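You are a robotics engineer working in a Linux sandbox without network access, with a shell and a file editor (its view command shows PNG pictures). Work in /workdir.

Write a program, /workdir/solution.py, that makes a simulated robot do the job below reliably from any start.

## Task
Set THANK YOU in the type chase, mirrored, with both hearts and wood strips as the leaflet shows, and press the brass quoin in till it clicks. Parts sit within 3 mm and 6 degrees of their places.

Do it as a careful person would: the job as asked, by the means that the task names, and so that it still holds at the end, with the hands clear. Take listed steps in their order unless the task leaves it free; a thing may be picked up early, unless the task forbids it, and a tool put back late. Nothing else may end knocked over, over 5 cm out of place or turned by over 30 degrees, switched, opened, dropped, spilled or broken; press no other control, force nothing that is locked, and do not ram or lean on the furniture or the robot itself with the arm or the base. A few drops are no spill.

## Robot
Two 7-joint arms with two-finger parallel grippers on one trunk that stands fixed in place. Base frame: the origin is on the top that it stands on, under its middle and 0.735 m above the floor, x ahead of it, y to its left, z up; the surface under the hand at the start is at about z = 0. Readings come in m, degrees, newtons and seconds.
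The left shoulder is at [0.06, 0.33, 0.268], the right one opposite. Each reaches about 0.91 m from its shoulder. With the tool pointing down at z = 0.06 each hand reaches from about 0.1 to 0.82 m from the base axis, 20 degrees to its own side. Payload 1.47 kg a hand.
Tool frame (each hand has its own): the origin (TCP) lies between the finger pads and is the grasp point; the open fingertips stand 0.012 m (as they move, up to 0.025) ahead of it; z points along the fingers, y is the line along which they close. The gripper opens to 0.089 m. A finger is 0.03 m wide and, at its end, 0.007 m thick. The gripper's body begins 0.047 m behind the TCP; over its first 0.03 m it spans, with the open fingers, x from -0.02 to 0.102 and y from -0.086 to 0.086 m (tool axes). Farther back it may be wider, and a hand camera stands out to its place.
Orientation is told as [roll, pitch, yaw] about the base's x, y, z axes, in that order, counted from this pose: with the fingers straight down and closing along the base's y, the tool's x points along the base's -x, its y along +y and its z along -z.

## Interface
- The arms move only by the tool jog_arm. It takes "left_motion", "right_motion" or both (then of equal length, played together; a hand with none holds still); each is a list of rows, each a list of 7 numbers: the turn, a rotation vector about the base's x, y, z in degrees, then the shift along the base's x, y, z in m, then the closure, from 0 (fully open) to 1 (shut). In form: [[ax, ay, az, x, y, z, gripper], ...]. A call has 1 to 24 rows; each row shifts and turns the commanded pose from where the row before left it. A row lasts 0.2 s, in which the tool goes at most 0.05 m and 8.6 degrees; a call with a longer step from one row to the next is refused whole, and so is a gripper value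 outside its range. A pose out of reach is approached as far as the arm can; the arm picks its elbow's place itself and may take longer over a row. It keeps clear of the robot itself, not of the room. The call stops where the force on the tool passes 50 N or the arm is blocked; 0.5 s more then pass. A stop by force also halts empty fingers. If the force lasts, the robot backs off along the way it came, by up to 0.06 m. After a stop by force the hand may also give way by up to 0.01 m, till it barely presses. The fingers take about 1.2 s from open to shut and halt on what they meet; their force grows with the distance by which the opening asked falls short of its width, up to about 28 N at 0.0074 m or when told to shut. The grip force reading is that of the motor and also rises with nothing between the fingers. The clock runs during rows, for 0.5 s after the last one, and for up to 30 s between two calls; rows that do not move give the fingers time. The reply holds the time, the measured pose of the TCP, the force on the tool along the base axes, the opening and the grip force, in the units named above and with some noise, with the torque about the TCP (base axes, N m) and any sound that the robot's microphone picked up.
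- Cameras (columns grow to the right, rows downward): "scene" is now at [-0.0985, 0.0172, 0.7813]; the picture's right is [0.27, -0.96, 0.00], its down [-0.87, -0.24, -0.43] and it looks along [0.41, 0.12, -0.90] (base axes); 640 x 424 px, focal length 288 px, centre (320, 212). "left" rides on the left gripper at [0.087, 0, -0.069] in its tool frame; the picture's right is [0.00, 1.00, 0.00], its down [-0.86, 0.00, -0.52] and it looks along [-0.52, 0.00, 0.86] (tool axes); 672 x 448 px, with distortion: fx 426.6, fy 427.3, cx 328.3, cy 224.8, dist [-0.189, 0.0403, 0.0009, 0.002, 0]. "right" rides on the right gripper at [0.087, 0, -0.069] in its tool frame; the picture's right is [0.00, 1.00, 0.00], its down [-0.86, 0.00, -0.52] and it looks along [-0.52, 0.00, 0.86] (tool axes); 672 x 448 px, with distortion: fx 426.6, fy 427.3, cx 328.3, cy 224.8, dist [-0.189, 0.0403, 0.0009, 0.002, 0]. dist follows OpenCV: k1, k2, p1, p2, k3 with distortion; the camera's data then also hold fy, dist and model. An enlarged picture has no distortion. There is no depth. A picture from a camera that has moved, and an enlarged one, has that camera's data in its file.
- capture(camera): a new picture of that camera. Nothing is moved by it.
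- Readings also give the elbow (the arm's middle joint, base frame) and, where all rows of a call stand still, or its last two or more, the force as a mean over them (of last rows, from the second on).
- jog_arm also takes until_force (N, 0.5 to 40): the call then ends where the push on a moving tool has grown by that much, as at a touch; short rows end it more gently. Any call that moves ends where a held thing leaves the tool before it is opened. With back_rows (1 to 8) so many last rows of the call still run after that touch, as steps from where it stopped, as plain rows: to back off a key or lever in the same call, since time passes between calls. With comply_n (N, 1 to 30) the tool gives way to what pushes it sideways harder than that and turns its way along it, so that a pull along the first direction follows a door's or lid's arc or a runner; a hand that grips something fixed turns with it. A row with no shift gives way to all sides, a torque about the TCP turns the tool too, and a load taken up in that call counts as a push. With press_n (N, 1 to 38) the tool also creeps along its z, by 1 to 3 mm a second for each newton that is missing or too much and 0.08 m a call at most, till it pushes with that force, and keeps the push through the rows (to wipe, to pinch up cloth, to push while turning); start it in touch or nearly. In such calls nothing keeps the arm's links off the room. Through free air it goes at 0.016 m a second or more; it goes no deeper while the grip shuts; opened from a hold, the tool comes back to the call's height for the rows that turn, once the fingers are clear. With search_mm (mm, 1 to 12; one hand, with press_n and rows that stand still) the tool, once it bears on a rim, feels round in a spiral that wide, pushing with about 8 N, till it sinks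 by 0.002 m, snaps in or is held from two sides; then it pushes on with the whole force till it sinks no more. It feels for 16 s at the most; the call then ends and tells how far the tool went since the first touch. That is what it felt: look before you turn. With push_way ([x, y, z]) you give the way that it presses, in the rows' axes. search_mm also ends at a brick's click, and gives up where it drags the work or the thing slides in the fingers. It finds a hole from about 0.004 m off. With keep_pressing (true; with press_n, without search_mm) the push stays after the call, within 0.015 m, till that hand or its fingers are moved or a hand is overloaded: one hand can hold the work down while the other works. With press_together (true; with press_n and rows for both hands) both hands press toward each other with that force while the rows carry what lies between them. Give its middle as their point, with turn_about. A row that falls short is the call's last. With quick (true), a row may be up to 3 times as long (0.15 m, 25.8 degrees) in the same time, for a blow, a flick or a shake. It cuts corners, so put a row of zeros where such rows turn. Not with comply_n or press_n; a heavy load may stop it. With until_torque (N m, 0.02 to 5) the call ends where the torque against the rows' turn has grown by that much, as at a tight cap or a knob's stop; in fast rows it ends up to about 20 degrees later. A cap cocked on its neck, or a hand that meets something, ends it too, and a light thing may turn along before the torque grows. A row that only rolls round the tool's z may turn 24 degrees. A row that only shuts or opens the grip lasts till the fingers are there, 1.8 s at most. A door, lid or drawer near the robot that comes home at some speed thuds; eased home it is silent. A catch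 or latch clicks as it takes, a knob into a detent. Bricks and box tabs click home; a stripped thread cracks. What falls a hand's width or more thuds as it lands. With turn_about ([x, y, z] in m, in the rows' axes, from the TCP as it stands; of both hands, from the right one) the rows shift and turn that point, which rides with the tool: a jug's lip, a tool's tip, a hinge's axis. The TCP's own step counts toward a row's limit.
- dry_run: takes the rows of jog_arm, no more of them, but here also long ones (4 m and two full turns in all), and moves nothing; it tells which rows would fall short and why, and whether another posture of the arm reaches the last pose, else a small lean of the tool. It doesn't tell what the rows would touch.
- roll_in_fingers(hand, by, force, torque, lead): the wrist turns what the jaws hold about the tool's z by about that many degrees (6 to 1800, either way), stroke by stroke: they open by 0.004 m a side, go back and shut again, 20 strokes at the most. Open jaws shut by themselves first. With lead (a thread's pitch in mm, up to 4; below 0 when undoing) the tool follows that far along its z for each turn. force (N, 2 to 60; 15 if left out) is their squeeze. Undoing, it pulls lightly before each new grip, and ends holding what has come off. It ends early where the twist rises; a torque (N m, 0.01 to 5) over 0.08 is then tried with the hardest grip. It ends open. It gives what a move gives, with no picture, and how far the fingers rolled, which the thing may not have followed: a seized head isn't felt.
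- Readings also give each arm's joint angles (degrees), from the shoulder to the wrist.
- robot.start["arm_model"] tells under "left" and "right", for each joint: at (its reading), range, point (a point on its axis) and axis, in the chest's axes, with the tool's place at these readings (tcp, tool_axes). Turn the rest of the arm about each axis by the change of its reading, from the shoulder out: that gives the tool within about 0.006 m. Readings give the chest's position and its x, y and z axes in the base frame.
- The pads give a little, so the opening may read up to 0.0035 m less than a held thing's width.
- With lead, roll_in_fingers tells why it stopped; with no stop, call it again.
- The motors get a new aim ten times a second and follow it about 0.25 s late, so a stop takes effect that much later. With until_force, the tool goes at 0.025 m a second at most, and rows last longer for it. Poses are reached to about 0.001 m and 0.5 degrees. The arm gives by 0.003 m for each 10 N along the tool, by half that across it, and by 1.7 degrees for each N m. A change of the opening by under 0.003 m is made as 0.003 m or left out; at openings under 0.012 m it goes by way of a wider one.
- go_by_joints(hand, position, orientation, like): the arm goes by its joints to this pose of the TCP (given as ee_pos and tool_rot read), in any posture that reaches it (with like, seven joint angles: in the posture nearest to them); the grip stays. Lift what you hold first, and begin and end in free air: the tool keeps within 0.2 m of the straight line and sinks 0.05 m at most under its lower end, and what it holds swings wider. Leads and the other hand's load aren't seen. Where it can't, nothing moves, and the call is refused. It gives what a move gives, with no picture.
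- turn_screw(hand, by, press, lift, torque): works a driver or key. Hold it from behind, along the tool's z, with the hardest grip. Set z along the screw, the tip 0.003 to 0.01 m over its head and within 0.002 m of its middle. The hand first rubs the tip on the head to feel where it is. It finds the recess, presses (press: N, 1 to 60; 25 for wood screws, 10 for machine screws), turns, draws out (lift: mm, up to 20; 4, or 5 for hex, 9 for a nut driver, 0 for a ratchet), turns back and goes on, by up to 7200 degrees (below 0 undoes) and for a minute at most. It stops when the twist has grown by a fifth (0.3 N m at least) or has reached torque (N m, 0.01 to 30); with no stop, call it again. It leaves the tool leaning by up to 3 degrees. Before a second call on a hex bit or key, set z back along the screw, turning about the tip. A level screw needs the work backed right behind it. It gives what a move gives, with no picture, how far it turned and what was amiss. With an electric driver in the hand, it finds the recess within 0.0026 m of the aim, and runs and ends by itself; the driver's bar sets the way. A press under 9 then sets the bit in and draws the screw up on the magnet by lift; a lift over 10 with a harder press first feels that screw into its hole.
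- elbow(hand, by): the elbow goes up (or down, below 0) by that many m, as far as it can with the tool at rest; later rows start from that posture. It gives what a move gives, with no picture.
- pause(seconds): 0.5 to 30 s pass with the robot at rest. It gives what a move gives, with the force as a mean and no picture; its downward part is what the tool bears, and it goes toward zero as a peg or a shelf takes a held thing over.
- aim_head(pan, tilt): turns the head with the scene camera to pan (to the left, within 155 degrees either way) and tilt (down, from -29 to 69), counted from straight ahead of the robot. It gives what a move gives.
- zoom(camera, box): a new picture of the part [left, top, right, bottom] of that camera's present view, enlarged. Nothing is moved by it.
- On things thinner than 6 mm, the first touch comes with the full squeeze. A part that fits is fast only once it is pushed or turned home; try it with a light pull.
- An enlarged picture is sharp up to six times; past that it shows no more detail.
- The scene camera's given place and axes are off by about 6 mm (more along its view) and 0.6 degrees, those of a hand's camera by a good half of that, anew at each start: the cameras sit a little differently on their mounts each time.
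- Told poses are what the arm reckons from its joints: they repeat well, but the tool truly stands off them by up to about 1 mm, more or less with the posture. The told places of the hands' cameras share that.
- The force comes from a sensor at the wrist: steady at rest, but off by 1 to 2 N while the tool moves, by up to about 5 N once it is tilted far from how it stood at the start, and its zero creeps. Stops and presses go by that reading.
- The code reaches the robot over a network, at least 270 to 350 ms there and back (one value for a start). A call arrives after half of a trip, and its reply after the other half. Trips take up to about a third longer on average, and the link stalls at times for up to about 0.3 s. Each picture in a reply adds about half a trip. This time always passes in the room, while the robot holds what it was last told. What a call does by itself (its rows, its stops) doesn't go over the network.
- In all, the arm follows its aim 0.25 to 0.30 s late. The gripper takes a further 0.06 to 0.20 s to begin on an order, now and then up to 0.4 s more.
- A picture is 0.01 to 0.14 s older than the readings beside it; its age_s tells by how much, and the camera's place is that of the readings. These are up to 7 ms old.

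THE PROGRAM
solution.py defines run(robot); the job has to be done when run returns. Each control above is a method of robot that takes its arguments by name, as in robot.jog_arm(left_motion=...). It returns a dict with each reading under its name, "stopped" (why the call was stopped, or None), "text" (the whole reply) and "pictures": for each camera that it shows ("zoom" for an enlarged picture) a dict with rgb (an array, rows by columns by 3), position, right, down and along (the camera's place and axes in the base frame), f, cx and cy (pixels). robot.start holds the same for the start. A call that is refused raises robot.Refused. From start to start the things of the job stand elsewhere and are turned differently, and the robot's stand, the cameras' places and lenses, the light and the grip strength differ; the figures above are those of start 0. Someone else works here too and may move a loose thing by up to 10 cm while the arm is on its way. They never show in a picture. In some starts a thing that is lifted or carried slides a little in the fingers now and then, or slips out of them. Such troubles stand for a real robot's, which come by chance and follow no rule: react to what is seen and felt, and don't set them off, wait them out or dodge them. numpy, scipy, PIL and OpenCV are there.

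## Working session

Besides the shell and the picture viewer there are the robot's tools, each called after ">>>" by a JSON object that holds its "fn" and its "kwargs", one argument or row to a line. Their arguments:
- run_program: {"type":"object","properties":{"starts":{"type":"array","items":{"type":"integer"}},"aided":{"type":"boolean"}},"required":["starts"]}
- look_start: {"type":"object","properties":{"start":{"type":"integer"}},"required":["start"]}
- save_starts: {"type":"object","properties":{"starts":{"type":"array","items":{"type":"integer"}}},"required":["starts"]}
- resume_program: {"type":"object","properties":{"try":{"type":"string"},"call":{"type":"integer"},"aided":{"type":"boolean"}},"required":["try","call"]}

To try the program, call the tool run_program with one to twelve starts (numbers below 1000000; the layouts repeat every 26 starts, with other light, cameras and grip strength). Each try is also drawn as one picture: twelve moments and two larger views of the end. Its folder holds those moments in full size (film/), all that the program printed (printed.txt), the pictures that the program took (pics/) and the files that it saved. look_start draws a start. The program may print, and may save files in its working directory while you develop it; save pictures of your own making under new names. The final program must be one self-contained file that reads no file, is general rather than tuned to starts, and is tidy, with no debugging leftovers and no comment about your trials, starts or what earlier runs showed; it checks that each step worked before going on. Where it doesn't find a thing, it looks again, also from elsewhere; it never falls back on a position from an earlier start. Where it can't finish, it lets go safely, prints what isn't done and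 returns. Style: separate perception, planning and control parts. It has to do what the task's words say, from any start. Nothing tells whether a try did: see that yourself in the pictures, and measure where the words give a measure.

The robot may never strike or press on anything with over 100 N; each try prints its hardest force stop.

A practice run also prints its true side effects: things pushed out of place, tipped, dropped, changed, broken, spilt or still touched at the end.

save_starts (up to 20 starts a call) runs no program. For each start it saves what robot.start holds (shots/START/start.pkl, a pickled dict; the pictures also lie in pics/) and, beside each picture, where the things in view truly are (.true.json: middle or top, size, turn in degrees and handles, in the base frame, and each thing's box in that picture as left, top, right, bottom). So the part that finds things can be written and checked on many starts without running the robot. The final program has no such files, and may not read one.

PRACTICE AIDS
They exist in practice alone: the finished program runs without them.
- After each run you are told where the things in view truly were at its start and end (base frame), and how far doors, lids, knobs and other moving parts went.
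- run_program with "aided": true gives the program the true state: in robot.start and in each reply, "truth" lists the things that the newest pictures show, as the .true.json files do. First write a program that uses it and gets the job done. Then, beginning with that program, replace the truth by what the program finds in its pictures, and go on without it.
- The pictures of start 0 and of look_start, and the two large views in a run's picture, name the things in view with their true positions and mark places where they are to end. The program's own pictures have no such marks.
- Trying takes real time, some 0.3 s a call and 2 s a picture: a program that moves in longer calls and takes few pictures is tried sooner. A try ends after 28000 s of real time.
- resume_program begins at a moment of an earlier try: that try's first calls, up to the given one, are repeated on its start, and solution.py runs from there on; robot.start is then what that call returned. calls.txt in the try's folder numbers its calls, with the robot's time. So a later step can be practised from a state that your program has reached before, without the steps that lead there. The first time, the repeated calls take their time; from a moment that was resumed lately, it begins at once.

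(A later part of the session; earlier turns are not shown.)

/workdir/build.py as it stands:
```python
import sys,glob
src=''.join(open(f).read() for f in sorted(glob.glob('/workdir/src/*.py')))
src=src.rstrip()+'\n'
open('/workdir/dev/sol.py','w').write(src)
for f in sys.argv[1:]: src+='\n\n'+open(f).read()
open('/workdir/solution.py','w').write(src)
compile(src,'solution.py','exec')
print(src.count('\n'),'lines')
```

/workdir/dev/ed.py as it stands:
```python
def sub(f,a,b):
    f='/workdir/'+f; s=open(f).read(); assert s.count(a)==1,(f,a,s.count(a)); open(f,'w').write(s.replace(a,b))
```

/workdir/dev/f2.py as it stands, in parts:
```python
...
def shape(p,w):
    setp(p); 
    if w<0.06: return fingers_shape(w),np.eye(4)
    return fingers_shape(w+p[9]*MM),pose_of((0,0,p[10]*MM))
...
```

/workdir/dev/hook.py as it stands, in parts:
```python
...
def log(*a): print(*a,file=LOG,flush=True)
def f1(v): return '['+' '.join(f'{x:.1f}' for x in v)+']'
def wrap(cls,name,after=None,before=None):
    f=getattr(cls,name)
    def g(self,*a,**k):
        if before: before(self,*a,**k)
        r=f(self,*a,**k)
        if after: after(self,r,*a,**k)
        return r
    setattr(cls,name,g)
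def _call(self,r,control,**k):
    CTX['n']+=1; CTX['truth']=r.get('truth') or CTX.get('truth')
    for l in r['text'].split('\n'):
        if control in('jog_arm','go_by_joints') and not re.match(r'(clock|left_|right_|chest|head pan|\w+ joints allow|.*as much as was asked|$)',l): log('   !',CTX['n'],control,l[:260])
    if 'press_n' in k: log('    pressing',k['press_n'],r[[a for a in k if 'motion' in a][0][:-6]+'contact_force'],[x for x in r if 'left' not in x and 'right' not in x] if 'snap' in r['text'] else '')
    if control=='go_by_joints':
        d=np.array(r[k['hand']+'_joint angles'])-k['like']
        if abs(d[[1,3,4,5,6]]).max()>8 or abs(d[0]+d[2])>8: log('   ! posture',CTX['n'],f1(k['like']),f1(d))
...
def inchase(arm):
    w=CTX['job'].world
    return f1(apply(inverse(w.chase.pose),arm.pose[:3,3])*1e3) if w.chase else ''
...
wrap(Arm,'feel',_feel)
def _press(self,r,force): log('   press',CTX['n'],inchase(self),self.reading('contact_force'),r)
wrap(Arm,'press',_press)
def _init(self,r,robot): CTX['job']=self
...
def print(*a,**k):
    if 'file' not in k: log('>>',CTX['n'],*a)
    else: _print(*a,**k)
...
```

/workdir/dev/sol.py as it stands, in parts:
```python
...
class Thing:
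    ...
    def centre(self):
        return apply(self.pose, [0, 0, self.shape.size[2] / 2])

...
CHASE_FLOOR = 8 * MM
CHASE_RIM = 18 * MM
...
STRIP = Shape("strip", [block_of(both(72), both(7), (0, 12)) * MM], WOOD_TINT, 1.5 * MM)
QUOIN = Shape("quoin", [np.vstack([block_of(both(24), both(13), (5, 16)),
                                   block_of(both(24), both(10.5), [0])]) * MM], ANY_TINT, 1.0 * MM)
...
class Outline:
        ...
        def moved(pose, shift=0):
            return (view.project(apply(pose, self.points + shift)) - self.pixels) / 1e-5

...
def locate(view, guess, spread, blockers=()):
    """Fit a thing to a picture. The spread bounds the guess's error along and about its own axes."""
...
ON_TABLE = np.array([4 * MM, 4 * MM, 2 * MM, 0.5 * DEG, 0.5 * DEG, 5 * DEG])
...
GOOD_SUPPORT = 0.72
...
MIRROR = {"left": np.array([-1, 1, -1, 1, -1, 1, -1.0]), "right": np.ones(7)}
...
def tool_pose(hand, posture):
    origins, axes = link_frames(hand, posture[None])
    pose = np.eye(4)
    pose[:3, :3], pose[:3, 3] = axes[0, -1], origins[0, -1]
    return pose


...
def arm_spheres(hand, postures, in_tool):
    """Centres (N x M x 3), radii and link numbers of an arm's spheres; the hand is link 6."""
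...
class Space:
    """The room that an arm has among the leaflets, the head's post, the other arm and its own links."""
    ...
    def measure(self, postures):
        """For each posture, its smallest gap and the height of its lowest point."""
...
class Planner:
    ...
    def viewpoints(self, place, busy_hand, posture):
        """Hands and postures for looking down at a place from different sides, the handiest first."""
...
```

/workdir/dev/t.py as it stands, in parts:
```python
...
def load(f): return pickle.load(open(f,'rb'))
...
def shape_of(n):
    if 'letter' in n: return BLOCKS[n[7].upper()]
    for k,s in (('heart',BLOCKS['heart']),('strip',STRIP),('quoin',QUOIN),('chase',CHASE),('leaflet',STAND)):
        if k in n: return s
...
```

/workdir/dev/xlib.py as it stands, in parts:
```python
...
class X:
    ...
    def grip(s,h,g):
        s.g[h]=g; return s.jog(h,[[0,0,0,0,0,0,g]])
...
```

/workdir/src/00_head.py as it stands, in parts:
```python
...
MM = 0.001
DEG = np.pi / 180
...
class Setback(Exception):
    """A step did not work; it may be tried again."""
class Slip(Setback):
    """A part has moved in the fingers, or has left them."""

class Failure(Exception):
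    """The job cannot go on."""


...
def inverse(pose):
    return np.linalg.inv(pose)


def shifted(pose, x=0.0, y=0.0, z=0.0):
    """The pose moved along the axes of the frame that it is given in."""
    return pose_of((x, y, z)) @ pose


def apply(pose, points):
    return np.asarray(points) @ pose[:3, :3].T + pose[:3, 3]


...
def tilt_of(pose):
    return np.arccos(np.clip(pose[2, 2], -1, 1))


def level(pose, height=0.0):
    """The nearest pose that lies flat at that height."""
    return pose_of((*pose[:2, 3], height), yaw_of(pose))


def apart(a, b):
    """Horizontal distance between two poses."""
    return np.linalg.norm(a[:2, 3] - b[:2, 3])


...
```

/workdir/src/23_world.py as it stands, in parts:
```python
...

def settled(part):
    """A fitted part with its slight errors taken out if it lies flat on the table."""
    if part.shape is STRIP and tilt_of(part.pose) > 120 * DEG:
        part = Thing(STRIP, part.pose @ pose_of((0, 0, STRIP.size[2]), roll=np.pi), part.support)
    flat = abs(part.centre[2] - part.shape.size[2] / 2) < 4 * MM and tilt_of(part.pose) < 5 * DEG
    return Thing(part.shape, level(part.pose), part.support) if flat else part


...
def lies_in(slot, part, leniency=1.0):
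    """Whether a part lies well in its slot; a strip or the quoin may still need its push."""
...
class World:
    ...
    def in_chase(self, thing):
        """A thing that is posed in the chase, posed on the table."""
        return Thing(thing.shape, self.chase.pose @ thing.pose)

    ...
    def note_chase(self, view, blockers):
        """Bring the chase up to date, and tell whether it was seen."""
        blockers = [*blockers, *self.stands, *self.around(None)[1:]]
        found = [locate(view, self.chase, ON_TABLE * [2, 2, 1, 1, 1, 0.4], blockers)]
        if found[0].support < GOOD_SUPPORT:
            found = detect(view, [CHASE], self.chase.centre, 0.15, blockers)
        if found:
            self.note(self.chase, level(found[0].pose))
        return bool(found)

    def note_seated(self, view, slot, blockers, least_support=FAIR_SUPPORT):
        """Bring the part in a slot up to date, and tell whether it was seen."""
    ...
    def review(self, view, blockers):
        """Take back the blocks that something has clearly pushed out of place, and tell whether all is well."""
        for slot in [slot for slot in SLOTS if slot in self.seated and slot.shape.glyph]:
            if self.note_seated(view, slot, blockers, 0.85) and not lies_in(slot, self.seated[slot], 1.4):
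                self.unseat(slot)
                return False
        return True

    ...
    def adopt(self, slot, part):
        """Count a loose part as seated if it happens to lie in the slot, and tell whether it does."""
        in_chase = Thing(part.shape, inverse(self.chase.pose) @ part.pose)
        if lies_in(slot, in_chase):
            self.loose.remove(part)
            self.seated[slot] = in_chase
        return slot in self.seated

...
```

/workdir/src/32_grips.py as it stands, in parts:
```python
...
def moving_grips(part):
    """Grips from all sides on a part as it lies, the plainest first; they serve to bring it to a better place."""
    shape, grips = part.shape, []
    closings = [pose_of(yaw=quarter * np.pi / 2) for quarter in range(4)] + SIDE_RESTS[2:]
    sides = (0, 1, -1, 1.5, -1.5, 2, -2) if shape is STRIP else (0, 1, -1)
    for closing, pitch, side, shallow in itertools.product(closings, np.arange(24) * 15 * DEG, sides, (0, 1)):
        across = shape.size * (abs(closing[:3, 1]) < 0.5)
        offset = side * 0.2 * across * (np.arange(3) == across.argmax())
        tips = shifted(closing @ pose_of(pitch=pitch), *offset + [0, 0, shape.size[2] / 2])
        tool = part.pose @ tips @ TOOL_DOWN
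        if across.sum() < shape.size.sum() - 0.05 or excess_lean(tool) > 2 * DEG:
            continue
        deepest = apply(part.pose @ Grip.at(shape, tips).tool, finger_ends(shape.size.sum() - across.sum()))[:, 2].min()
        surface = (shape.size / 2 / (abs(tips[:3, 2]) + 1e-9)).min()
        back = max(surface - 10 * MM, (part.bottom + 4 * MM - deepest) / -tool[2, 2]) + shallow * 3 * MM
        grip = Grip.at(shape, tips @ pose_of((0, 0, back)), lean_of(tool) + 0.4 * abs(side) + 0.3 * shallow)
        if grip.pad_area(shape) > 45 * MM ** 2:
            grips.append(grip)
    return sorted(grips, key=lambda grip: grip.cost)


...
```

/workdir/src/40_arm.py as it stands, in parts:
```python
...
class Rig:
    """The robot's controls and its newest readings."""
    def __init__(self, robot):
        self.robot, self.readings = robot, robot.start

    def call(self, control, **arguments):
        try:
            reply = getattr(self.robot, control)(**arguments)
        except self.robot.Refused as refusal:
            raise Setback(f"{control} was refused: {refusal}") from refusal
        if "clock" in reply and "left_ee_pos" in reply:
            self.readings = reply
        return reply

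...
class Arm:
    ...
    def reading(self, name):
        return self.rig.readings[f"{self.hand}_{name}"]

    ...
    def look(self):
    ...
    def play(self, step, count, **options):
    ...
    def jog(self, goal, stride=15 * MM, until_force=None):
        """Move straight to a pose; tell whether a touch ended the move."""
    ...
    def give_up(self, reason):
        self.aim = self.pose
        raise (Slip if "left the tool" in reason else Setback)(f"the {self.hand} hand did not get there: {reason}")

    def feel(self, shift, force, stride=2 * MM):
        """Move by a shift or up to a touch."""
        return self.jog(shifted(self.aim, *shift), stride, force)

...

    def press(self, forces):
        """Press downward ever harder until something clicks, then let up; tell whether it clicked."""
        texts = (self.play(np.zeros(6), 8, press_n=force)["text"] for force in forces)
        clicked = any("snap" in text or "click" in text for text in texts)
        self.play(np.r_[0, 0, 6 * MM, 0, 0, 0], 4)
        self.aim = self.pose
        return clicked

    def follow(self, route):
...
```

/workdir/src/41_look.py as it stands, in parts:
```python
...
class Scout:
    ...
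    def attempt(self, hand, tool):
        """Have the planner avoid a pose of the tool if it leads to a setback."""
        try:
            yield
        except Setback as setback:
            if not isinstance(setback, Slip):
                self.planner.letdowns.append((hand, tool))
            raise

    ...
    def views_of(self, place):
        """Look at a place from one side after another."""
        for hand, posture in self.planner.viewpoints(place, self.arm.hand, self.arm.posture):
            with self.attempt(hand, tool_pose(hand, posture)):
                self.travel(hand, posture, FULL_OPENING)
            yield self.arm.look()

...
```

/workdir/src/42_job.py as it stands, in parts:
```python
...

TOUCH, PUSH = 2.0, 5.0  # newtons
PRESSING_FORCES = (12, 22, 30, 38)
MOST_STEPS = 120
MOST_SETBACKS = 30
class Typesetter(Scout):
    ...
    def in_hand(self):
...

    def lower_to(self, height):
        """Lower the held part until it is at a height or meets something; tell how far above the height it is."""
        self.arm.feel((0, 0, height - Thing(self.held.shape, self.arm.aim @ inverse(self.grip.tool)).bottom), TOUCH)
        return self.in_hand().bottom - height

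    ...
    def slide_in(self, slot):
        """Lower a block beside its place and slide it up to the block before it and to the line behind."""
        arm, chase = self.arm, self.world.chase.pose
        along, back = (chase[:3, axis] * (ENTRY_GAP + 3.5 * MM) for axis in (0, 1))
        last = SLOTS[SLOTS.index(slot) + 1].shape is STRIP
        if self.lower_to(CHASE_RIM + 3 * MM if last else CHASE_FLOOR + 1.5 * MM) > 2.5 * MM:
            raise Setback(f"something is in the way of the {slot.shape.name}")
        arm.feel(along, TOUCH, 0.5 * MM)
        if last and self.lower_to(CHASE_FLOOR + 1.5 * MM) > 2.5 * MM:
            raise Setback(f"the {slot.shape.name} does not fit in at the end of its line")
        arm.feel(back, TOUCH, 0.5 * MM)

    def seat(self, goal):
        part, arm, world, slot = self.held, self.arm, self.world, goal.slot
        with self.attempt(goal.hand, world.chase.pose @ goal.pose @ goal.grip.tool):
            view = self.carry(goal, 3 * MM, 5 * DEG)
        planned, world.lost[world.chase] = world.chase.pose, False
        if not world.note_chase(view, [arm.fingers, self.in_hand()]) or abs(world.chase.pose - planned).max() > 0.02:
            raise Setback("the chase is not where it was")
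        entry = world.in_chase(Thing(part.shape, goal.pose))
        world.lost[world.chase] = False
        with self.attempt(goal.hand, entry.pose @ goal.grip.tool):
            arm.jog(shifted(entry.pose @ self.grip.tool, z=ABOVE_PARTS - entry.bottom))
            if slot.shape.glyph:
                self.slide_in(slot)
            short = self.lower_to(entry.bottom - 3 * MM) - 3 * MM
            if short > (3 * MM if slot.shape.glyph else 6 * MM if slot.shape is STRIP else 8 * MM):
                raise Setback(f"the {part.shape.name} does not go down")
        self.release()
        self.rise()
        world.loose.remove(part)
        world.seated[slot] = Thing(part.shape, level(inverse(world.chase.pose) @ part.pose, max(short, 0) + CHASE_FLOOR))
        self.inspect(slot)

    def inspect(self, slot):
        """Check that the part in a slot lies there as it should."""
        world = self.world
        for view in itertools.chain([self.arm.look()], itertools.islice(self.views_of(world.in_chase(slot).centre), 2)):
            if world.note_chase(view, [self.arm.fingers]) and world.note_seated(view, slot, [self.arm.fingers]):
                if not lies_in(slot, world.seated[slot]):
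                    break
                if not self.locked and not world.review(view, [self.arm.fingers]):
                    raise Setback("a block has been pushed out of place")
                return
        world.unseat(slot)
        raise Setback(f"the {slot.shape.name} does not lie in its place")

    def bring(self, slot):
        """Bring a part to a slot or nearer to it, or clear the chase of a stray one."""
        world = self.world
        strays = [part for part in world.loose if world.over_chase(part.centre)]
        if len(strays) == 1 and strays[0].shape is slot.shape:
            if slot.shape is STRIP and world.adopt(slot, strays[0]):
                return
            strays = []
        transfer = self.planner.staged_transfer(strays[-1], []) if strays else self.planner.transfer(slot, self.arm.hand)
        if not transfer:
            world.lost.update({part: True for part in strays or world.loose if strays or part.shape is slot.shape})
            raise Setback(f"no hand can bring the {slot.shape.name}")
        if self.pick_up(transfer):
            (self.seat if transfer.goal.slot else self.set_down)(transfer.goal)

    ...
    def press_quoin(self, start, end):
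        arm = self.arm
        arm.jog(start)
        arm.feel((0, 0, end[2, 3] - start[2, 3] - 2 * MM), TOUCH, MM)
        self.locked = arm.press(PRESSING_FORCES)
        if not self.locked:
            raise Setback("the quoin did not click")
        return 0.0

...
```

```bash
cd /workdir/dev && cat > e1.py <<'EOF'
from ed import sub
# chase fit
sub('src/23_world.py','''        found = [locate(view, self.chase, ON_TABLE * [2, 2, 1, 1, 1, 0.4], blockers)]
        if found[0].support < GOOD_SUPPORT:
''','''        unmoved, moved = (locate(view, self.chase, spread, blockers) for spread in (CHASE_UNMOVED, CHASE_MOVED))
        clearly_moved = 1.02 - moved.support < 0.6 * (1.02 - unmoved.support)
        found = [moved if clearly_moved or apart(moved.pose, unmoved.pose) < MM else unmoved]
        if found[0].support < GOOD_SUPPORT:
''')
sub('src/23_world.py','''def settled(part):
    """A fitted part with its slight errors taken out if it lies flat on the table."""''','''CHASE_UNMOVED = np.array([1.5 * MM, 1.5 * MM, 1.5 * MM, 0.4 * DEG, 0.4 * DEG, 0.7 * DEG])
CHASE_MOVED = ON_TABLE * [2, 2, 1, 1, 1, 0.4]


def settled(part):
    """A fitted part with its slight errors taken out if it lies flat on the table or in the chase."""''')
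sub('src/23_world.py','''    flat = abs(part.centre[2] - part.shape.size[2] / 2) < 4 * MM and tilt_of(part.pose) < 5 * DEG
    return Thing(part.shape, level(part.pose), part.support) if flat else part
''','''    for floor, doubt in ((0, 4 * MM), (CHASE_FLOOR, 1.5 * MM)):
        if abs(part.centre[2] - part.shape.size[2] / 2 - floor) < doubt and tilt_of(part.pose) < 5 * DEG:
            return Thing(part.shape, level(part.pose, floor), part.support)
    return part
''')
sub('src/23_world.py','''        if lies_in(slot, in_chase):
            self.loose.remove(part)''','''        if part.shape is slot.shape and lies_in(slot, in_chase):
            self.loose.remove(part)''')
sub('src/42_job.py','''        if len(strays) == 1 and strays[0].shape is slot.shape:
            if slot.shape is STRIP and world.adopt(slot, strays[0]):
                return
            strays = []
''','''        if any(world.adopt(slot, part) for part in strays):
            return
        if [part.shape for part in strays] == [slot.shape]:
            strays = []
''')
sub('src/42_job.py','''        """Check that the part in a slot lies there as it should."""
        world = self.world
        for view in itertools.chain([self.arm.look()], itertools.islice(self.views_of(world.in_chase(slot).centre), 2)):
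            if world.note_chase(view, [self.arm.fingers]) and world.note_seated(view, slot, [self.arm.fingers]):
                if not lies_in(slot, world.seated[slot]):
                    break
                if not self.locked and not world.review(view, [self.arm.fingers]):
                    raise Setback("a block has been pushed out of place")
                return
''','''        """Check that the part in a slot lies there as it should; while in doubt, look from other sides."""
        world = self.world
        other_views = itertools.islice(self.views_of(world.in_chase(slot).centre), 2)
        for view in itertools.chain([self.arm.look()], other_views):
            blockers = [self.arm.fingers]
            seen = world.note_chase(view, blockers) and world.note_seated(view, slot, blockers)
            if seen and lies_in(slot, world.seated[slot]):
                if not self.locked and not world.review(view, blockers):
                    raise Setback("a block has been pushed out of place")
                return
''')
sub('src/32_grips.py','np.arange(24) * 15 * DEG, sides, (0, 1)):','np.arange(24) * 15 * DEG, sides, (0, 1, 2)):')
sub('src/32_grips.py','0.4 * abs(side) + 0.3 * shallow)','0.4 * abs(side) + 0.3 * shallow ** 2)')
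# slides
sub('src/42_job.py','''        if self.lower_to(CHASE_RIM + 3 * MM if last else CHASE_FLOOR + 1.5 * MM) > 2.5 * MM:
            raise Setback(f"something is in the way of the {slot.shape.name}")
        arm.feel(along, TOUCH, 0.5 * MM)
        if last and self.lower_to(CHASE_FLOOR + 1.5 * MM) > 2.5 * MM:
            raise Setback(f"the {slot.shape.name} does not fit in at the end of its line")
        arm.feel(back, TOUCH, 0.5 * MM)
''','''        if self.lower_to(CHASE_RIM + 3 * MM if last else CHASE_FLOOR + 1.5 * MM) > (2.5 if last else 5) * MM:
            raise Setback(f"something is in the way of the {slot.shape.name}")
        arm.feel(along, PUSH if last else TOUCH, 0.5 * MM)
        if last and self.lower_to(CHASE_FLOOR + 1.5 * MM, WEDGE, MM) > 3.5 * MM:
            raise Setback(f"the {slot.shape.name} does not fit in at the end of its line")
        arm.feel(back, TOUCH, 0.5 * MM)
        gap = slot.centre[1] - apply(inverse(chase), self.in_hand().centre)[1]
        if gap > MM:
            arm.feel(chase[:3, 1] * (gap + MM), PUSH, 0.5 * MM)
''')
sub('src/42_job.py','''    def lower_to(self, height):
        """Lower the held part until it is at a height or meets something; tell how far above the height it is."""
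        self.arm.feel((0, 0, height - Thing(self.held.shape, self.arm.aim @ inverse(self.grip.tool)).bottom), TOUCH)
''','''    def lower_to(self, height, force=TOUCH, stride=2 * MM):
        """Lower the held part until it is at a height or meets something; tell how far above the height it is."""
        aimed = Thing(self.held.shape, self.arm.aim @ inverse(self.grip.tool))
        self.arm.feel((0, 0, height - aimed.bottom), force, stride)
''')
sub('src/42_job.py','''            if short > (3 * MM if slot.shape.glyph else 6 * MM if slot.shape is STRIP else 8 * MM):''','''            if short > (8 * MM if slot.shape is QUOIN else 6.5 * MM):''')
sub('src/42_job.py','''TOUCH, PUSH = 2.0, 5.0  # newtons
PRESSING_FORCES = (12, 22, 30, 38)
''','''TOUCH, PUSH, WEDGE, PRESS = 2.0, 5.0, 8.0, 42.0     # newtons
''')
sub('src/42_job.py','''        arm.feel((0, 0, end[2, 3] - start[2, 3] - 2 * MM), TOUCH, MM)
        self.locked = arm.press(PRESSING_FORCES)
''','''        arm.feel((0, 0, end[2, 3] - start[2, 3]), TOUCH, MM)
        self.locked = arm.press(PRESS, arm.aim[2, 3] - end[2, 3] + 18 * MM)
''')
sub('src/40_arm.py','''    def press(self, forces):
        """Press downward ever harder until something clicks, then let up; tell whether it clicked."""
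        texts = (self.play(np.zeros(6), 8, press_n=force)["text"] for force in forces)
        clicked = any("snap" in text or "click" in text for text in texts)
        self.play(np.r_[0, 0, 6 * MM, 0, 0, 0], 4)
        self.aim = self.pose
        return clicked
''','''    def press(self, most_force, most_depth):
        """Press downward bit by bit, giving way to side forces, until something clicks; tell whether it did."""
        start, at_rest, clicks = self.aim, np.array(self.reading("contact_force")), self.rig.clicks
        force, step = np.zeros(3), 1.5 * MM
        for _ in range(int(most_depth / step)):
            if self.rig.clicks > clicks or force[2] > most_force:
                break
            shift = np.r_[(force[:2] * 0.1 * MM).clip(-step, step), -step]
            stopped = self.play(np.r_[shift, 0, 0, 0] / 4, 4)["stopped"]
            self.aim = self.pose if stopped else shifted(self.aim, *shift)
            force = self.reading("contact_force") - at_rest
        self.jog(shifted(start, z=8 * MM), 4 * MM)
        return self.rig.clicks > clicks
''')
sub('src/40_arm.py','''        self.robot, self.readings = robot, robot.start
''','''        self.robot, self.readings = robot, robot.start
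        self.clicks = 0
''')
sub('src/40_arm.py','''            raise Setback(f"{control} was refused: {refusal}") from refusal
''','''            raise Refusal(f"{control} was refused: {refusal}") from refusal
        self.clicks += any(word in str(reply.get("heard")) for word in ("click", "snap"))
''')
sub('src/00_head.py','''class Failure(Exception):''','''class Refusal(Setback):
    """The robot has refused a call."""


class Failure(Exception):''')
sub('src/41_look.py','''                self.planner.letdowns.append((hand, tool))
''','''                self.planner.letdowns += [(hand, tool)] * (3 if isinstance(setback, Refusal) else 1)
''')
sub('src/40_arm.py','''        self.aim = self.pose
        raise (Slip if "left the tool" in reason else Setback)(f"the {self.hand} hand did not get there: {reason}")
''','''        self.aim = self.pose
        if "left the tool" in reason:
            self.play(np.zeros(6), 6)
            raise Slip(f"a part has left the {self.hand} hand")
        raise Setback(f"the {self.hand} hand did not get there: {reason}")
''')
sub('src/41_look.py','''        """Look at a place from one side after another."""
        for hand, posture in self.planner.viewpoints(place, self.arm.hand, self.arm.posture):
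''','''        """Look at a place from one new side after another."""
        for hand, posture in self.planner.viewpoints(place, self.arm.hand, self.arm.posture):
            if abs(tool_pose(hand, posture) - self.arm.pose).max() < 0.01:
                continue
''')
sub('dev/hook.py','''    if 'press_n' in k: log('    pressing',k['press_n'],r[[a for a in k if 'motion' in a][0][:-6]+'contact_force'],[x for x in r if 'left' not in x and 'right' not in x] if 'snap' in r['text'] else '')
''','''    if CTX.get('pressing'): log('    pressing',CTX['job'].arm.reading('contact_force'),inchase(CTX['job'].arm),r.get('heard'))
''')
sub('dev/hook.py','''def _press(self,r,force): log('   press',CTX['n'],inchase(self),self.reading('contact_force'),r)
wrap(Arm,'press',_press)''','''def _press(self,r,*a): CTX['pressing']=False; log('   press',CTX['n'],inchase(self),self.reading('contact_force'),r)
wrap(Arm,'press',_press,before=lambda *a:CTX.update(pressing=True))
_rc=Rig.call
def near(hand,q):
    a=CTX['job'].arms[hand]; sp=Space(hand,[],a.aimed_opening or 0.04); c,r,l=arm_spheres(hand,q[None],sp.in_tool); c=c[0]; F=sp.fixed
    g=np.linalg.norm(c[:,None]-F[None,:,:3],axis=-1)-r[:,None]-F[None,:,3]; g[l<2]=9; i,j=np.unravel_index(g.argmin(),g.shape)
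    return round(g.min()*1e3),int(l[i]),(c[i]*1e3).round().astype(int).tolist()
def _rcall(self,control,**k):
    if control!='go_by_joints': return _rc(self,control,**k)
    h=k['hand']; q=np.radians(k['like'])*MIRROR[h]; q0=CTX['job'].arms[h].posture; n=near(h,q)
    try: r=_rc(self,control,**k)
    except Refusal:
        log('   REFUSED',h,f1(np.degrees(q0)),f1(np.degrees(q)),near(h,q0),n,'own',round(Space(h,[],0.04).measure(q[None])[0][0]*1e3)); raise
    if n[0]<25: log('    feel near',h,n)
    return r
Rig.call=_rcall''')
EOF
python3 e1.py && cd .. && grep -h "heard" runs/028_start2*/log.txt | head -3; grep -rh "heard" runs/0*/log.txt | sed 's/.*heard/heard/' | sort | uniq -c | sort -rn | head
```

```text
   ! 514 jog_arm heard: snap
    pressing 38 [-12.9, 6.2, 38.2] ['stopped', 'text', 'clock', 'chest position', 'chest axes', 'head pan, tilt', 'heard', 'stops so far', 'truth', 'pictures']
   ! 728 jog_arm heard: snap
     11 heard: snap
      8 heard', 'truth', 'pictures']
      1 heard', 'stops so far', 'truth', 'pictures']
```

```bash
cd /workdir/dev && python3 - <<'EOF'
from ed import sub
sub('src/40_arm.py','''any(word in str(reply.get("heard")) for word in ("click", "snap"))''','''any(sound in reply["text"] for sound in ("click", "snap"))''')
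EOF
cd .. && python3 build.py dev/hook.py && cd dev && python3 - <<'EOF'
from t import *
for n in range(26):
    T=json.load(open(f'truth{n}.json')); T=list(T.values()) if isinstance(T,dict) else T
    J=[t for t in T if shape_of(t['name']) and 'leaflet' not in t['name']]
    O=[t for t in T if not shape_of(t['name'])]
    c=[t for t in J if 'chase' in t['name']][0]
    print(n,'chase',c['centre'][:2],c['yaw'],[(t['name'][:14],t['centre'][:2],[round(s*1e3) for s in t['size']],round(min(np.linalg.norm(np.subtract(t['centre'][:2],j['centre'][:2])) for j in J)*1e3)) for t in O])
EOF
```

```text
2359 lines
0 chase [0.29, 0.2] -90.0 [('album front co', [0.247, 0.723], [58, 120, 3], 198), ('chipboard spac', [0.395, 0.575], [16, 120, 3], 64), ('spacer rest', [0.395, 0.598], [80, 60, 9], 87)]
1 chase [0.308, -0.231] -161.0 [('chipboard spac', [0.395, 0.175], [16, 120, 3], 77), ('spacer rest', [0.395, 0.198], [80, 60, 9], 97), ('blue album pag', [0.335, 0.323], [58, 120, 6], 235), ('page rest', [0.335, 0.323], [250, 90, 9], 235)]
2 chase [0.28, 0.133] -88.0 [('chipboard spac', [0.395, 0.475], [16, 120, 3], 141)]
3 chase [0.303, -0.21] -94.0 [('chipboard spac', [0.395, 0.175], [16, 120, 3], 106), ('spacer rest', [0.395, 0.198], [80, 60, 9], 105), ('blue album pag', [0.335, 0.323], [58, 120, 6], 130), ('page rest', [0.335, 0.323], [250, 90, 9], 130)]
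4 chase [0.24, 0.05] -90.0 [('blue album pag', [0.285, 0.573], [58, 120, 6], 293)]
5 chase [0.304, 0.095] -86.0 [('album front co', [0.247, 0.623], [58, 120, 3], 197), ('chipboard spac', [0.395, 0.475], [16, 120, 3], 143), ('chipboard spac', [0.395, 0.521], [16, 120, 3], 183)]
6 chase [0.299, 0.048] 80.0 []
7 chase [0.305, 0.211] -87.0 [('chipboard spac', [0.395, 0.575], [16, 120, 3], 123), ('spacer rest', [0.395, 0.598], [80, 60, 9], 140)]
8 chase [0.24, -0.15] -90.0 [('chipboard spac', [0.345, 0.225], [16, 120, 3], 78), ('spacer rest', [0.345, 0.248], [80, 60, 9], 101), ('pink album pag', [0.373, 0.373], [58, 120, 6], 227), ('blue album pag', [0.285, 0.373], [58, 120, 6], 235)]
9 chase [0.305, -0.19] -101.0 [('chipboard spac', [0.395, 0.175], [16, 120, 3], 116)]
10 chase [0.24, -0.15] -90.0 [('chipboard spac', [0.345, 0.225], [16, 120, 3], 140), ('spacer rest', [0.345, 0.248], [80, 60, 9], 161), ('pink album pag', [0.373, 0.373], [58, 120, 6], 259), ('blue album pag', [0.285, 0.373], [58, 120, 6], 190), ('page rest', [0.285, 0.373], [250, 90, 9], 190)]
11 chase [0.197, 0.198] -88.0 [('chipboard spac', [0.395, 0.575], [16, 120, 3], 84), ('spacer rest', [0.395, 0.598], [80, 60, 9], 107), ('chipboard spac', [0.395, 0.621], [16, 120, 3], 129)]
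12 chase [0.314, -0.131] -84.0 [('chipboard spac', [0.395, 0.275], [16, 120, 3], 111), ('spacer rest', [0.395, 0.298], [80, 60, 9], 117), ('blue album pag', [0.335, 0.423], [58, 120, 6], 174), ('page rest', [0.335, 0.423], [250, 90, 9], 174)]
13 chase [0.319, 0.138] -92.0 [('chipboard spac', [0.395, 0.475], [16, 120, 3], 119), ('brass thumb nu', [0.51, 0.485], [18, 18, 11], 180)]
14 chase [0.29, -0.22] 180.0 [('chipboard spac', [0.395, 0.175], [16, 120, 3], 91), ('spacer rest', [0.395, 0.198], [80, 60, 9], 111), ('blue album pag', [0.335, 0.323], [58, 120, 6], 223), ('page rest', [0.335, 0.323], [250, 90, 9], 223)]
15 chase [0.305, 0.194] -92.0 [('chipboard spac', [0.395, 0.575], [16, 120, 3], 106)]
16 chase [0.288, -0.2] -95.0 [('chipboard spac', [0.395, 0.175], [16, 120, 3], 93), ('spacer rest', [0.395, 0.198], [80, 60, 9], 115)]
17 chase [0.314, 0.142] -93.0 [('chipboard spac', [0.395, 0.525], [16, 120, 3], 81), ('spacer rest', [0.395, 0.548], [80, 60, 9], 102), ('chipboard spac', [0.395, 0.571], [16, 120, 3], 108), ('album front co', [0.247, 0.673], [58, 120, 3], 145)]
18 chase [0.313, 0.093] -91.0 [('chipboard spac', [0.395, 0.475], [16, 120, 3], 88)]
19 chase [0.311, 0.171] -82.0 [('album front co', [0.247, 0.723], [58, 120, 3], 238), ('blue album pag', [0.335, 0.723], [58, 120, 6], 268)]
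20 chase [0.276, 0.148] -135.0 [('album front co', [0.615, 0.549], [58, 120, 3], 162), ('grooved lanter', [0.47, -0.506], [18, 18, 121], 563), ('teal lantern p', [0.409, -0.59], [79, 3, 93], 593), ('chipboard spac', [0.615, 0.339], [16, 120, 3], 117)]
21 chase [0.304, 0.208] 90.0 [('chipboard spac', [0.395, 0.575], [16, 120, 3], 73), ('spacer rest', [0.395, 0.598], [80, 60, 9], 94)]
22 chase [0.25, -0.197] 178.0 [('chipboard spac', [0.395, 0.175], [16, 120, 3], 77), ('spacer rest', [0.395, 0.198], [80, 60, 9], 99), ('blue album pag', [0.335, 0.323], [58, 120, 6], 190), ('page rest', [0.335, 0.323], [250, 90, 9], 190)]
23 chase [0.334, -0.116] -88.0 []
24 chase [0.251, -0.278] -65.0 [('chipboard spac', [0.395, 0.075], [16, 120, 3], 94), ('brass thumb nu', [0.51, 0.085], [18, 18, 11], 136), ('chipboard spac', [0.395, 0.121], [16, 120, 3], 139), ('spacer rest', [0.395, 0.098], [80, 60, 9], 116), ('blue album pag', [0.335, 0.223], [58, 120, 6], 244), ('page rest', [0.335, 0.223], [250, 90, 9], 244)]
25 chase [0.257, -0.281] -84.0 [('brass thumb nu', [0.46, 0.135], [18, 18, 11], 229), ('chipboard spac', [0.345, 0.125], [16, 120, 3], 140), ('chipboard spac', [0.345, 0.171], [16, 120, 3], 162), ('spacer rest', [0.345, 0.148], [80, 60, 9], 150), ('pink album pag', [0.373, 0.273], [58, 120, 6], 253), ('blue album pag', [0.285, 0.273], [58, 120, 6], 209)]
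```

>>> {"fn": "run_program", "kwargs": {
  "starts": [13,21,24,0,4,5,6,8],
  "aided": true
}}

```text
start 13: the program ran to its end; ended at 989 s after 445 calls; force stops 0; side effects: none; picture: runs/029_start13/film.png
truly, at the start (base frame, m): type chase middle [0.319, 0.138, 0.009], turned -92.0 degrees; letter t type block middle [0.118, 0.24, 0.012], turned 14.0 degrees; letter h type block middle [0.341, -0.109, 0.012], turned -99.0 degrees; letter a type block middle [0.103, -0.052, 0.012], turned 11.0 degrees; letter n type block middle [0.243, -0.081, 0.012], turned 34.0 degrees; wood furniture strip middle [0.384, 0.357, 0.006], turned 102.0 degrees; heart type block middle [0.217, 0.004, 0.012], turned 31.0 degrees; letter y type block middle [0.173, 0.337, 0.012], turned -106.0 degrees; letter o type block middle [0.171, 0.175, 0.012], turned -62.0 degrees; letter u type block middle [0.321, -0.031, 0.012], turned 131.0 degrees; heart type block middle [0.445, 0.266, 0.012], turned -82.0 degrees; wood furniture strip middle [0.209, -0.264, 0.006], turned -160.0 degrees; brass spring quoin middle [0.317, 0.289, 0.009], turned -40.0 degrees; type leaflet middle [0.534, -0.02, 0.133], turned -90.0 degrees; chipboard spacer middle [0.395, 0.475, 0.011], turned -90.0 degrees; brass thumb nut middle [0.51, 0.485, 0.006], turned 180.0 degrees
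truly, at the end (base frame, m): type chase middle [0.319, 0.138, 0.009], turned -92.0 degrees; letter t type block middle [0.366, 0.076, 0.02], turned -92.0 degrees; letter h type block middle [0.367, 0.103, 0.02], turned -92.0 degrees; letter a type block middle [0.368, 0.134, 0.02], turned -92.0 degrees; letter n type block middle [0.369, 0.165, 0.02], turned 88.0 degrees; letter k type block middle [0.37, 0.193, 0.02], turned -92.0 degrees; wood furniture strip middle [0.34, 0.137, 0.014], turned 88.0 degrees; heart type block middle [0.31, 0.078, 0.02], turned -92.0 degrees; letter y type block middle [0.311, 0.106, 0.02], turned -92.0 degrees; letter o type block middle [0.312, 0.138, 0.02], turned 88.0 degrees; letter u type block middle [0.313, 0.169, 0.02], turned -92.0 degrees; heart type block middle [0.314, 0.197, 0.02], turned -92.0 degrees; wood furniture strip middle [0.284, 0.138, 0.014], turned -92.0 degrees; brass spring quoin middle [0.263, 0.14, 0.017], turned 88.0 degrees

start 21: the program ran to its end; ended at 977 s after 456 calls; force stops 0; side effects: none; picture: runs/029_start21/film.png
truly, at the start (base frame, m): type chase middle [0.304, 0.208, 0.009], turned 90.0 degrees; letter t type block middle [0.441, 0.411, 0.012], turned 40.0 degrees; letter h type block middle [0.102, 0.082, 0.012], turned 129.0 degrees; letter a type block middle [0.364, 0.509, 0.012], turned 80.0 degrees; letter n type block middle [0.254, 0.039, 0.012], turned -74.0 degrees; wood furniture strip middle [0.253, 0.492, 0.006], turned 37.0 degrees; heart type block middle [0.278, 0.391, 0.012], turned -153.0 degrees; letter y type block middle [0.154, 0.213, 0.012], turned 98.0 degrees; letter o type block middle [0.351, 0.063, 0.012], turned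 -134.0 degrees; letter u type block middle [0.347, 0.38, 0.012], turned 132.0 degrees; heart type block middle [0.174, 0.01, 0.012], turned 16.0 degrees; wood furniture strip middle [0.264, -0.104, 0.006], turned -4.0 degrees; brass spring quoin middle [0.168, 0.078, 0.009], turned -5.0 degrees; type leaflet middle [0.516, 0.057, 0.133], turned -90.0 degrees; chipboard spacer middle [0.395, 0.575, 0.011], turned -90.0 degrees; spacer rest middle [0.395, 0.598, 0.005], turned -90.0 degrees
truly, at the end (base frame, m): type chase middle [0.304, 0.209, 0.009], turned 90.0 degrees; letter t type block middle [0.256, 0.268, 0.02], turned 90.0 degrees; letter h type block middle [0.256, 0.241, 0.02], turned -90.0 degrees; letter a type block middle [0.256, 0.211, 0.02], turned 90.0 degrees; letter n type block middle [0.256, 0.18, 0.02], turned 90.0 degrees; letter k type block middle [0.256, 0.151, 0.02], turned 90.0 degrees; wood furniture strip middle [0.284, 0.208, 0.014], turned 90.0 degrees; heart type block middle [0.312, 0.268, 0.02], turned 90.0 degrees; letter y type block middle [0.312, 0.24, 0.02], turned 90.0 degrees; letter o type block middle [0.312, 0.208, 0.02], turned -90.0 degrees; letter u type block middle [0.312, 0.177, 0.02], turned 90.0 degrees; heart type block middle [0.312, 0.15, 0.02], turned 90.0 degrees; wood furniture strip middle [0.341, 0.209, 0.014], turned -90.0 degrees; brass spring quoin middle [0.361, 0.209, 0.017], turned 90.0 degrees

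start 24: the program ran to its end; ended at 1501 s after 715 calls; force stops 0; side effects: none; picture: runs/029_start24/film.png
truly, at the start (base frame, m): type chase middle [0.251, -0.278, 0.009], turned -65.0 degrees; letter t type block middle [0.359, -0.087, 0.012], turned -179.0 degrees; letter h type block middle [0.386, -0.464, 0.012], turned -97.0 degrees; letter a type block middle [0.419, -0.016, 0.012], turned -59.0 degrees; letter n type block middle [0.226, -0.436, 0.012], turned 178.0 degrees; letter k type block middle [0.217, -0.105, 0.012], turned 91.0 degrees; wood furniture strip middle [0.223, 0.006, 0.006], turned 26.0 degrees; heart type block middle [0.298, -0.481, 0.012], turned 125.0 degrees; letter y type block middle [0.035, -0.15, 0.012], turned -102.0 degrees; letter o type block middle [0.268, -0.671, 0.012], turned -32.0 degrees; letter u type block middle [0.28, -0.098, 0.012], turned 162.0 degrees; heart type block middle [0.241, -0.566, 0.012], turned 85.0 degrees; wood furniture strip middle [0.367, -0.595, 0.006], turned 106.0 degrees; brass spring quoin middle [0.421, -0.16, 0.009], turned -75.0 degrees; chipboard spacer middle [0.395, 0.075, 0.011], turned -90.0 degrees; brass thumb nut middle [0.51, 0.085, 0.006], turned -180.0 degrees
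truly, at the end (base frame, m): type chase middle [0.251, -0.278, 0.009], turned -65.0 degrees; letter t type block middle [0.321, -0.311, 0.02], turned -65.0 degrees; letter h type block middle [0.309, -0.287, 0.02], turned 115.0 degrees; letter a type block middle [0.296, -0.259, 0.02], turned -65.0 degrees; letter n type block middle [0.283, -0.231, 0.02], turned -65.0 degrees; letter k type block middle [0.27, -0.204, 0.02], turned -65.0 degrees; wood furniture strip middle [0.27, -0.27, 0.014], turned -65.0 degrees; heart type block middle [0.219, -0.228, 0.02], turned -65.0 degrees; letter y type block middle [0.258, -0.31, 0.02], turned -65.0 degrees; letter o type block middle [0.245, -0.281, 0.02], turned 115.0 degrees; letter u type block middle [0.231, -0.253, 0.02], turned -65.0 degrees; heart type block middle [0.27, -0.335, 0.02], turned -65.0 degrees; wood furniture strip middle [0.22, -0.294, 0.014], turned 115.0 degrees; brass spring quoin middle [0.2, -0.302, 0.017], turned 115.0 degrees

start 0: the program ran to its end; ended at 1065 s after 519 calls; force stops 0; side effects: none; picture: runs/029_start0/film.png
truly, at the start (base frame, m): type chase middle [0.29, 0.2, 0.009], turned -90.0 degrees; letter t type block middle [0.115, 0.207, 0.012], turned 20.0 degrees; letter h type block middle [0.308, -0.048, 0.012], turned -28.0 degrees; letter a type block middle [0.252, 0.393, 0.012], turned 100.0 degrees; letter n type block middle [0.117, 0.099, 0.012], turned 93.0 degrees; letter k type block middle [0.27, 0.526, 0.012], turned 140.0 degrees; wood furniture strip middle [0.34, 0.379, 0.006], turned 97.0 degrees; heart type block middle [0.369, -0.064, 0.012], turned -31.0 degrees; letter y type block middle [0.408, 0.512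, 0.012], turned -61.0 degrees; letter o type block middle [0.33, 0.039, 0.012], turned 114.0 degrees; letter u type block middle [0.154, 0.412, 0.012], turned 14.0 degrees; heart type block middle [0.185, 0.054, 0.012], turned -67.0 degrees; wood furniture strip middle [0.159, -0.063, 0.006], turned -46.0 degrees; brass spring quoin middle [0.423, 0.405, 0.009], turned 0.0 degrees; type leaflet middle [0.534, 0.08, 0.133], turned -90.0 degrees; album front cover middle [0.247, 0.723, 0.011], turned 180.0 degrees
truly, at the end (base frame, m): type chase middle [0.29, 0.2, 0.009], turned -90.0 degrees; letter t type block middle [0.339, 0.14, 0.02], turned -90.0 degrees; letter h type block middle [0.339, 0.167, 0.02], turned -90.0 degrees; letter a type block middle [0.339, 0.198, 0.02], turned -90.0 degrees; letter n type block middle [0.339, 0.229, 0.02], turned -90.0 degrees; letter k type block middle [0.339, 0.258, 0.02], turned -90.0 degrees; wood furniture strip middle [0.311, 0.199, 0.014], turned -90.0 degrees; heart type block middle [0.283, 0.259, 0.02], turned -90.0 degrees; letter y type block middle [0.283, 0.168, 0.02], turned -90.0 degrees; letter o type block middle [0.283, 0.2, 0.02], turned 90.0 degrees; letter u type block middle [0.283, 0.231, 0.02], turned -90.0 degrees; heart type block middle [0.283, 0.14, 0.02], turned -90.0 degrees; wood furniture strip middle [0.255, 0.201, 0.014], turned 90.0 degrees; brass spring quoin middle [0.234, 0.2, 0.017], turned 91.0 degrees

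start 4: the program ran to its end; ended at 1026 s after 479 calls; force stops 0; side effects: none; picture: runs/029_start4/film.png
truly, at the start (base frame, m): type chase middle [0.24, 0.05, 0.009], turned -90.0 degrees; letter t type block middle [0.092, 0.061, 0.012], turned 86.0 degrees; letter h type block middle [0.325, -0.08, 0.012], turned 93.0 degrees; letter a type block middle [0.082, 0.213, 0.012], turned -164.0 degrees; letter n type block middle [0.088, -0.23, 0.012], turned 131.0 degrees; letter k type block middle [0.184, 0.291, 0.012], turned 107.0 degrees; wood furniture strip middle [0.338, 0.285, 0.006], turned -14.0 degrees; heart type block middle [0.245, 0.211, 0.012], turned 133.0 degrees; letter y type block middle [0.252, -0.097, 0.012], turned -106.0 degrees; letter o type block middle [0.035, -0.086, 0.012], turned -127.0 degrees; letter u type block middle [0.179, 0.182, 0.012], turned 101.0 degrees; heart type block middle [0.114, -0.125, 0.012], turned -81.0 degrees; wood furniture strip middle [0.194, -0.251, 0.006], turned 65.0 degrees; brass spring quoin middle [0.343, 0.201, 0.009], turned 93.0 degrees; type leaflet middle [0.465, -0.091, 0.133], turned -89.0 degrees; blue album page middle [0.285, 0.573, 0.012], turned 180.0 degrees
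truly, at the end (base frame, m): type chase middle [0.24, 0.05, 0.009], turned -90.0 degrees; letter t type block middle [0.289, -0.01, 0.02], turned -90.0 degrees; letter h type block middle [0.289, 0.017, 0.02], turned 90.0 degrees; letter a type block middle [0.289, 0.047, 0.02], turned -90.0 degrees; letter n type block middle [0.289, 0.078, 0.02], turned 90.0 degrees; letter k type block middle [0.289, 0.108, 0.02], turned -90.0 degrees; wood furniture strip middle [0.261, 0.051, 0.014], turned -90.0 degrees; heart type block middle [0.233, 0.109, 0.02], turned -90.0 degrees; letter y type block middle [0.233, 0.018, 0.02], turned -90.0 degrees; letter o type block middle [0.232, 0.05, 0.02], turned 90.0 degrees; letter u type block middle [0.233, 0.081, 0.02], turned -90.0 degrees; heart type block middle [0.233, -0.01, 0.02], turned -90.0 degrees; wood furniture strip middle [0.204, 0.05, 0.014], turned -90.0 degrees; brass spring quoin middle [0.184, 0.05, 0.017], turned 90.0 degrees

start 5: the program ran to its end; ended at 1019 s after 498 calls; force stops 0; side effects: none; picture: runs/029_start5/film.png
truly, at the start (base frame, m): type chase middle [0.304, 0.095, 0.009], turned -86.0 degrees; letter t type block middle [0.423, 0.271, 0.012], turned 153.0 degrees; letter h type block middle [0.132, -0.139, 0.012], turned 39.0 degrees; letter a type block middle [0.1, 0.065, 0.012], turned 132.0 degrees; letter n type block middle [0.086, -0.067, 0.012], turned 94.0 degrees; letter k type block middle [0.318, 0.355, 0.012], turned -24.0 degrees; wood furniture strip middle [0.134, 0.179, 0.006], turned -42.0 degrees; heart type block middle [0.171, 0.042, 0.012], turned -175.0 degrees; letter y type block middle [0.213, 0.344, 0.012], turned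 129.0 degrees; letter o type block middle [0.324, -0.08, 0.012], turned -68.0 degrees; letter u type block middle [0.186, 0.436, 0.012], turned 65.0 degrees; heart type block middle [0.164, -0.033, 0.012], turned -3.0 degrees; wood furniture strip middle [0.285, -0.247, 0.006], turned 81.0 degrees; brass spring quoin middle [0.279, 0.249, 0.009], turned -30.0 degrees; type leaflet middle [0.526, -0.025, 0.133], turned -88.0 degrees; album leaflet middle [0.7, 0.306, 0.133], turned 180.0 degrees
truly, at the end (base frame, m): type chase middle [0.305, 0.095, 0.009], turned -86.0 degrees; letter t type block middle [0.358, 0.039, 0.02], turned -86.0 degrees; letter h type block middle [0.356, 0.066, 0.02], turned 94.0 degrees; letter a type block middle [0.353, 0.097, 0.02], turned -86.0 degrees; letter n type block middle [0.351, 0.128, 0.02], turned -86.0 degrees; letter k type block middle [0.348, 0.157, 0.02], turned -86.0 degrees; wood furniture strip middle [0.325, 0.097, 0.014], turned 94.0 degrees; heart type block middle [0.293, 0.153, 0.02], turned -86.0 degrees; letter y type block middle [0.3, 0.063, 0.02], turned -86.0 degrees; letter o type block middle [0.297, 0.095, 0.02], turned -86.0 degrees; letter u type block middle [0.295, 0.126, 0.02], turned -86.0 degrees; heart type block middle [0.302, 0.034, 0.02], turned -86.0 degrees; wood furniture strip middle [0.269, 0.093, 0.014], turned -86.0 degrees; brass spring quoin middle [0.248, 0.091, 0.017], turned -86.0 degrees

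start 6: the program ran to its end; ended at 1027 s after 511 calls; force stops 0; side effects: none; picture: runs/029_start6/film.png
truly, at the start (base frame, m): type chase middle [0.299, 0.048, 0.009], turned 80.0 degrees; letter t type block middle [0.192, 0.284, 0.012], turned 96.0 degrees; letter h type block middle [0.36, -0.137, 0.012], turned 145.0 degrees; letter a type block middle [0.366, 0.272, 0.012], turned -23.0 degrees; letter n type block middle [0.142, -0.091, 0.012], turned -54.0 degrees; letter k type block middle [0.039, 0.188, 0.012], turned -116.0 degrees; wood furniture strip middle [0.227, 0.393, 0.006], turned 127.0 degrees; heart type block middle [0.151, -0.215, 0.012], turned -137.0 degrees; letter y type block middle [0.079, 0.064, 0.012], turned 170.0 degrees; letter o type block middle [0.34, -0.301, 0.012], turned -174.0 degrees; letter u type block middle [0.276, 0.193, 0.012], turned 4.0 degrees; heart type block middle [0.125, -0.014, 0.012], turned -61.0 degrees; wood furniture strip middle [0.314, -0.219, 0.006], turned -14.0 degrees; brass spring quoin middle [0.175, 0.206, 0.009], turned -123.0 degrees; type leaflet middle [0.534, -0.07, 0.133], turned -90.0 degrees; lantern leaflet middle [0.731, -0.15, 0.133], turned 90.0 degrees
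truly, at the end (base frame, m): type chase middle [0.299, 0.048, 0.009], turned 80.0 degrees; letter t type block middle [0.261, 0.116, 0.02], turned 80.0 degrees; letter h type block middle [0.256, 0.089, 0.02], turned 80.0 degrees; letter a type block middle [0.251, 0.059, 0.02], turned 80.0 degrees; letter n type block middle [0.246, 0.028, 0.02], turned 80.0 degrees; letter k type block middle [0.241, -0.001, 0.02], turned 80.0 degrees; wood furniture strip middle [0.335, 0.043, 0.014], turned -100.0 degrees; heart type block middle [0.316, 0.107, 0.02], turned 80.0 degrees; letter y type block middle [0.312, 0.078, 0.02], turned 80.0 degrees; letter o type block middle [0.307, 0.047, 0.02], turned -100.0 degrees; letter u type block middle [0.301, 0.016, 0.02], turned 80.0 degrees; heart type block middle [0.297, -0.011, 0.02], turned 80.0 degrees; wood furniture strip middle [0.279, 0.052, 0.014], turned 80.0 degrees; brass spring quoin middle [0.355, 0.039, 0.017], turned -100.0 degrees

start 8: the program ran to its end; ended at 1298 s after 605 calls; force stops 0; side effects: none; picture: runs/029_start8/film.png
truly, at the start (base frame, m): type chase middle [0.24, -0.15, 0.009], turned -90.0 degrees; letter t type block middle [0.299, 0.039, 0.012], turned -56.0 degrees; letter h type block middle [0.339, -0.399, 0.012], turned -23.0 degrees; letter a type block middle [0.129, 0.15, 0.012], turned -38.0 degrees; letter n type block middle [0.176, -0.322, 0.012], turned -106.0 degrees; letter k type block middle [0.349, 0.147, 0.012], turned 7.0 degrees; wood furniture strip middle [0.356, -0.085, 0.006], turned -95.0 degrees; heart type block middle [0.106, -0.057, 0.012], turned -140.0 degrees; letter y type block middle [0.333, -0.321, 0.012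], turned 51.0 degrees; letter o type block middle [0.257, -0.338, 0.012], turned -100.0 degrees; letter u type block middle [0.083, -0.221, 0.012], turned -38.0 degrees; heart type block middle [0.001, -0.237, 0.012], turned 59.0 degrees; wood furniture strip middle [0.202, -0.452, 0.006], turned 169.0 degrees; brass spring quoin middle [0.209, 0.048, 0.009], turned -15.0 degrees; album leaflet middle [0.65, 0.056, 0.133], turned 180.0 degrees; type leaflet middle [0.484, -0.27, 0.133], turned -90.0 degrees
truly, at the end (base frame, m): type chase middle [0.24, -0.15, 0.009], turned -90.0 degrees; letter t type block middle [0.289, -0.21, 0.02], turned -90.0 degrees; letter h type block middle [0.289, -0.183, 0.02], turned -90.0 degrees; letter a type block middle [0.289, -0.152, 0.02], turned -90.0 degrees; letter n type block middle [0.289, -0.121, 0.02], turned -90.0 degrees; letter k type block middle [0.289, -0.092, 0.02], turned -90.0 degrees; wood furniture strip middle [0.261, -0.149, 0.014], turned 90.0 degrees; heart type block middle [0.233, -0.21, 0.02], turned -90.0 degrees; letter y type block middle [0.233, -0.182, 0.02], turned -90.0 degrees; letter o type block middle [0.233, -0.15, 0.02], turned -90.0 degrees; letter u type block middle [0.233, -0.119, 0.02], turned -90.0 degrees; heart type block middle [0.233, -0.091, 0.02], turned -90.0 degrees; wood furniture strip middle [0.204, -0.151, 0.014], turned 90.0 degrees; brass spring quoin middle [0.184, -0.15, 0.017], turned -90.0 degrees
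```

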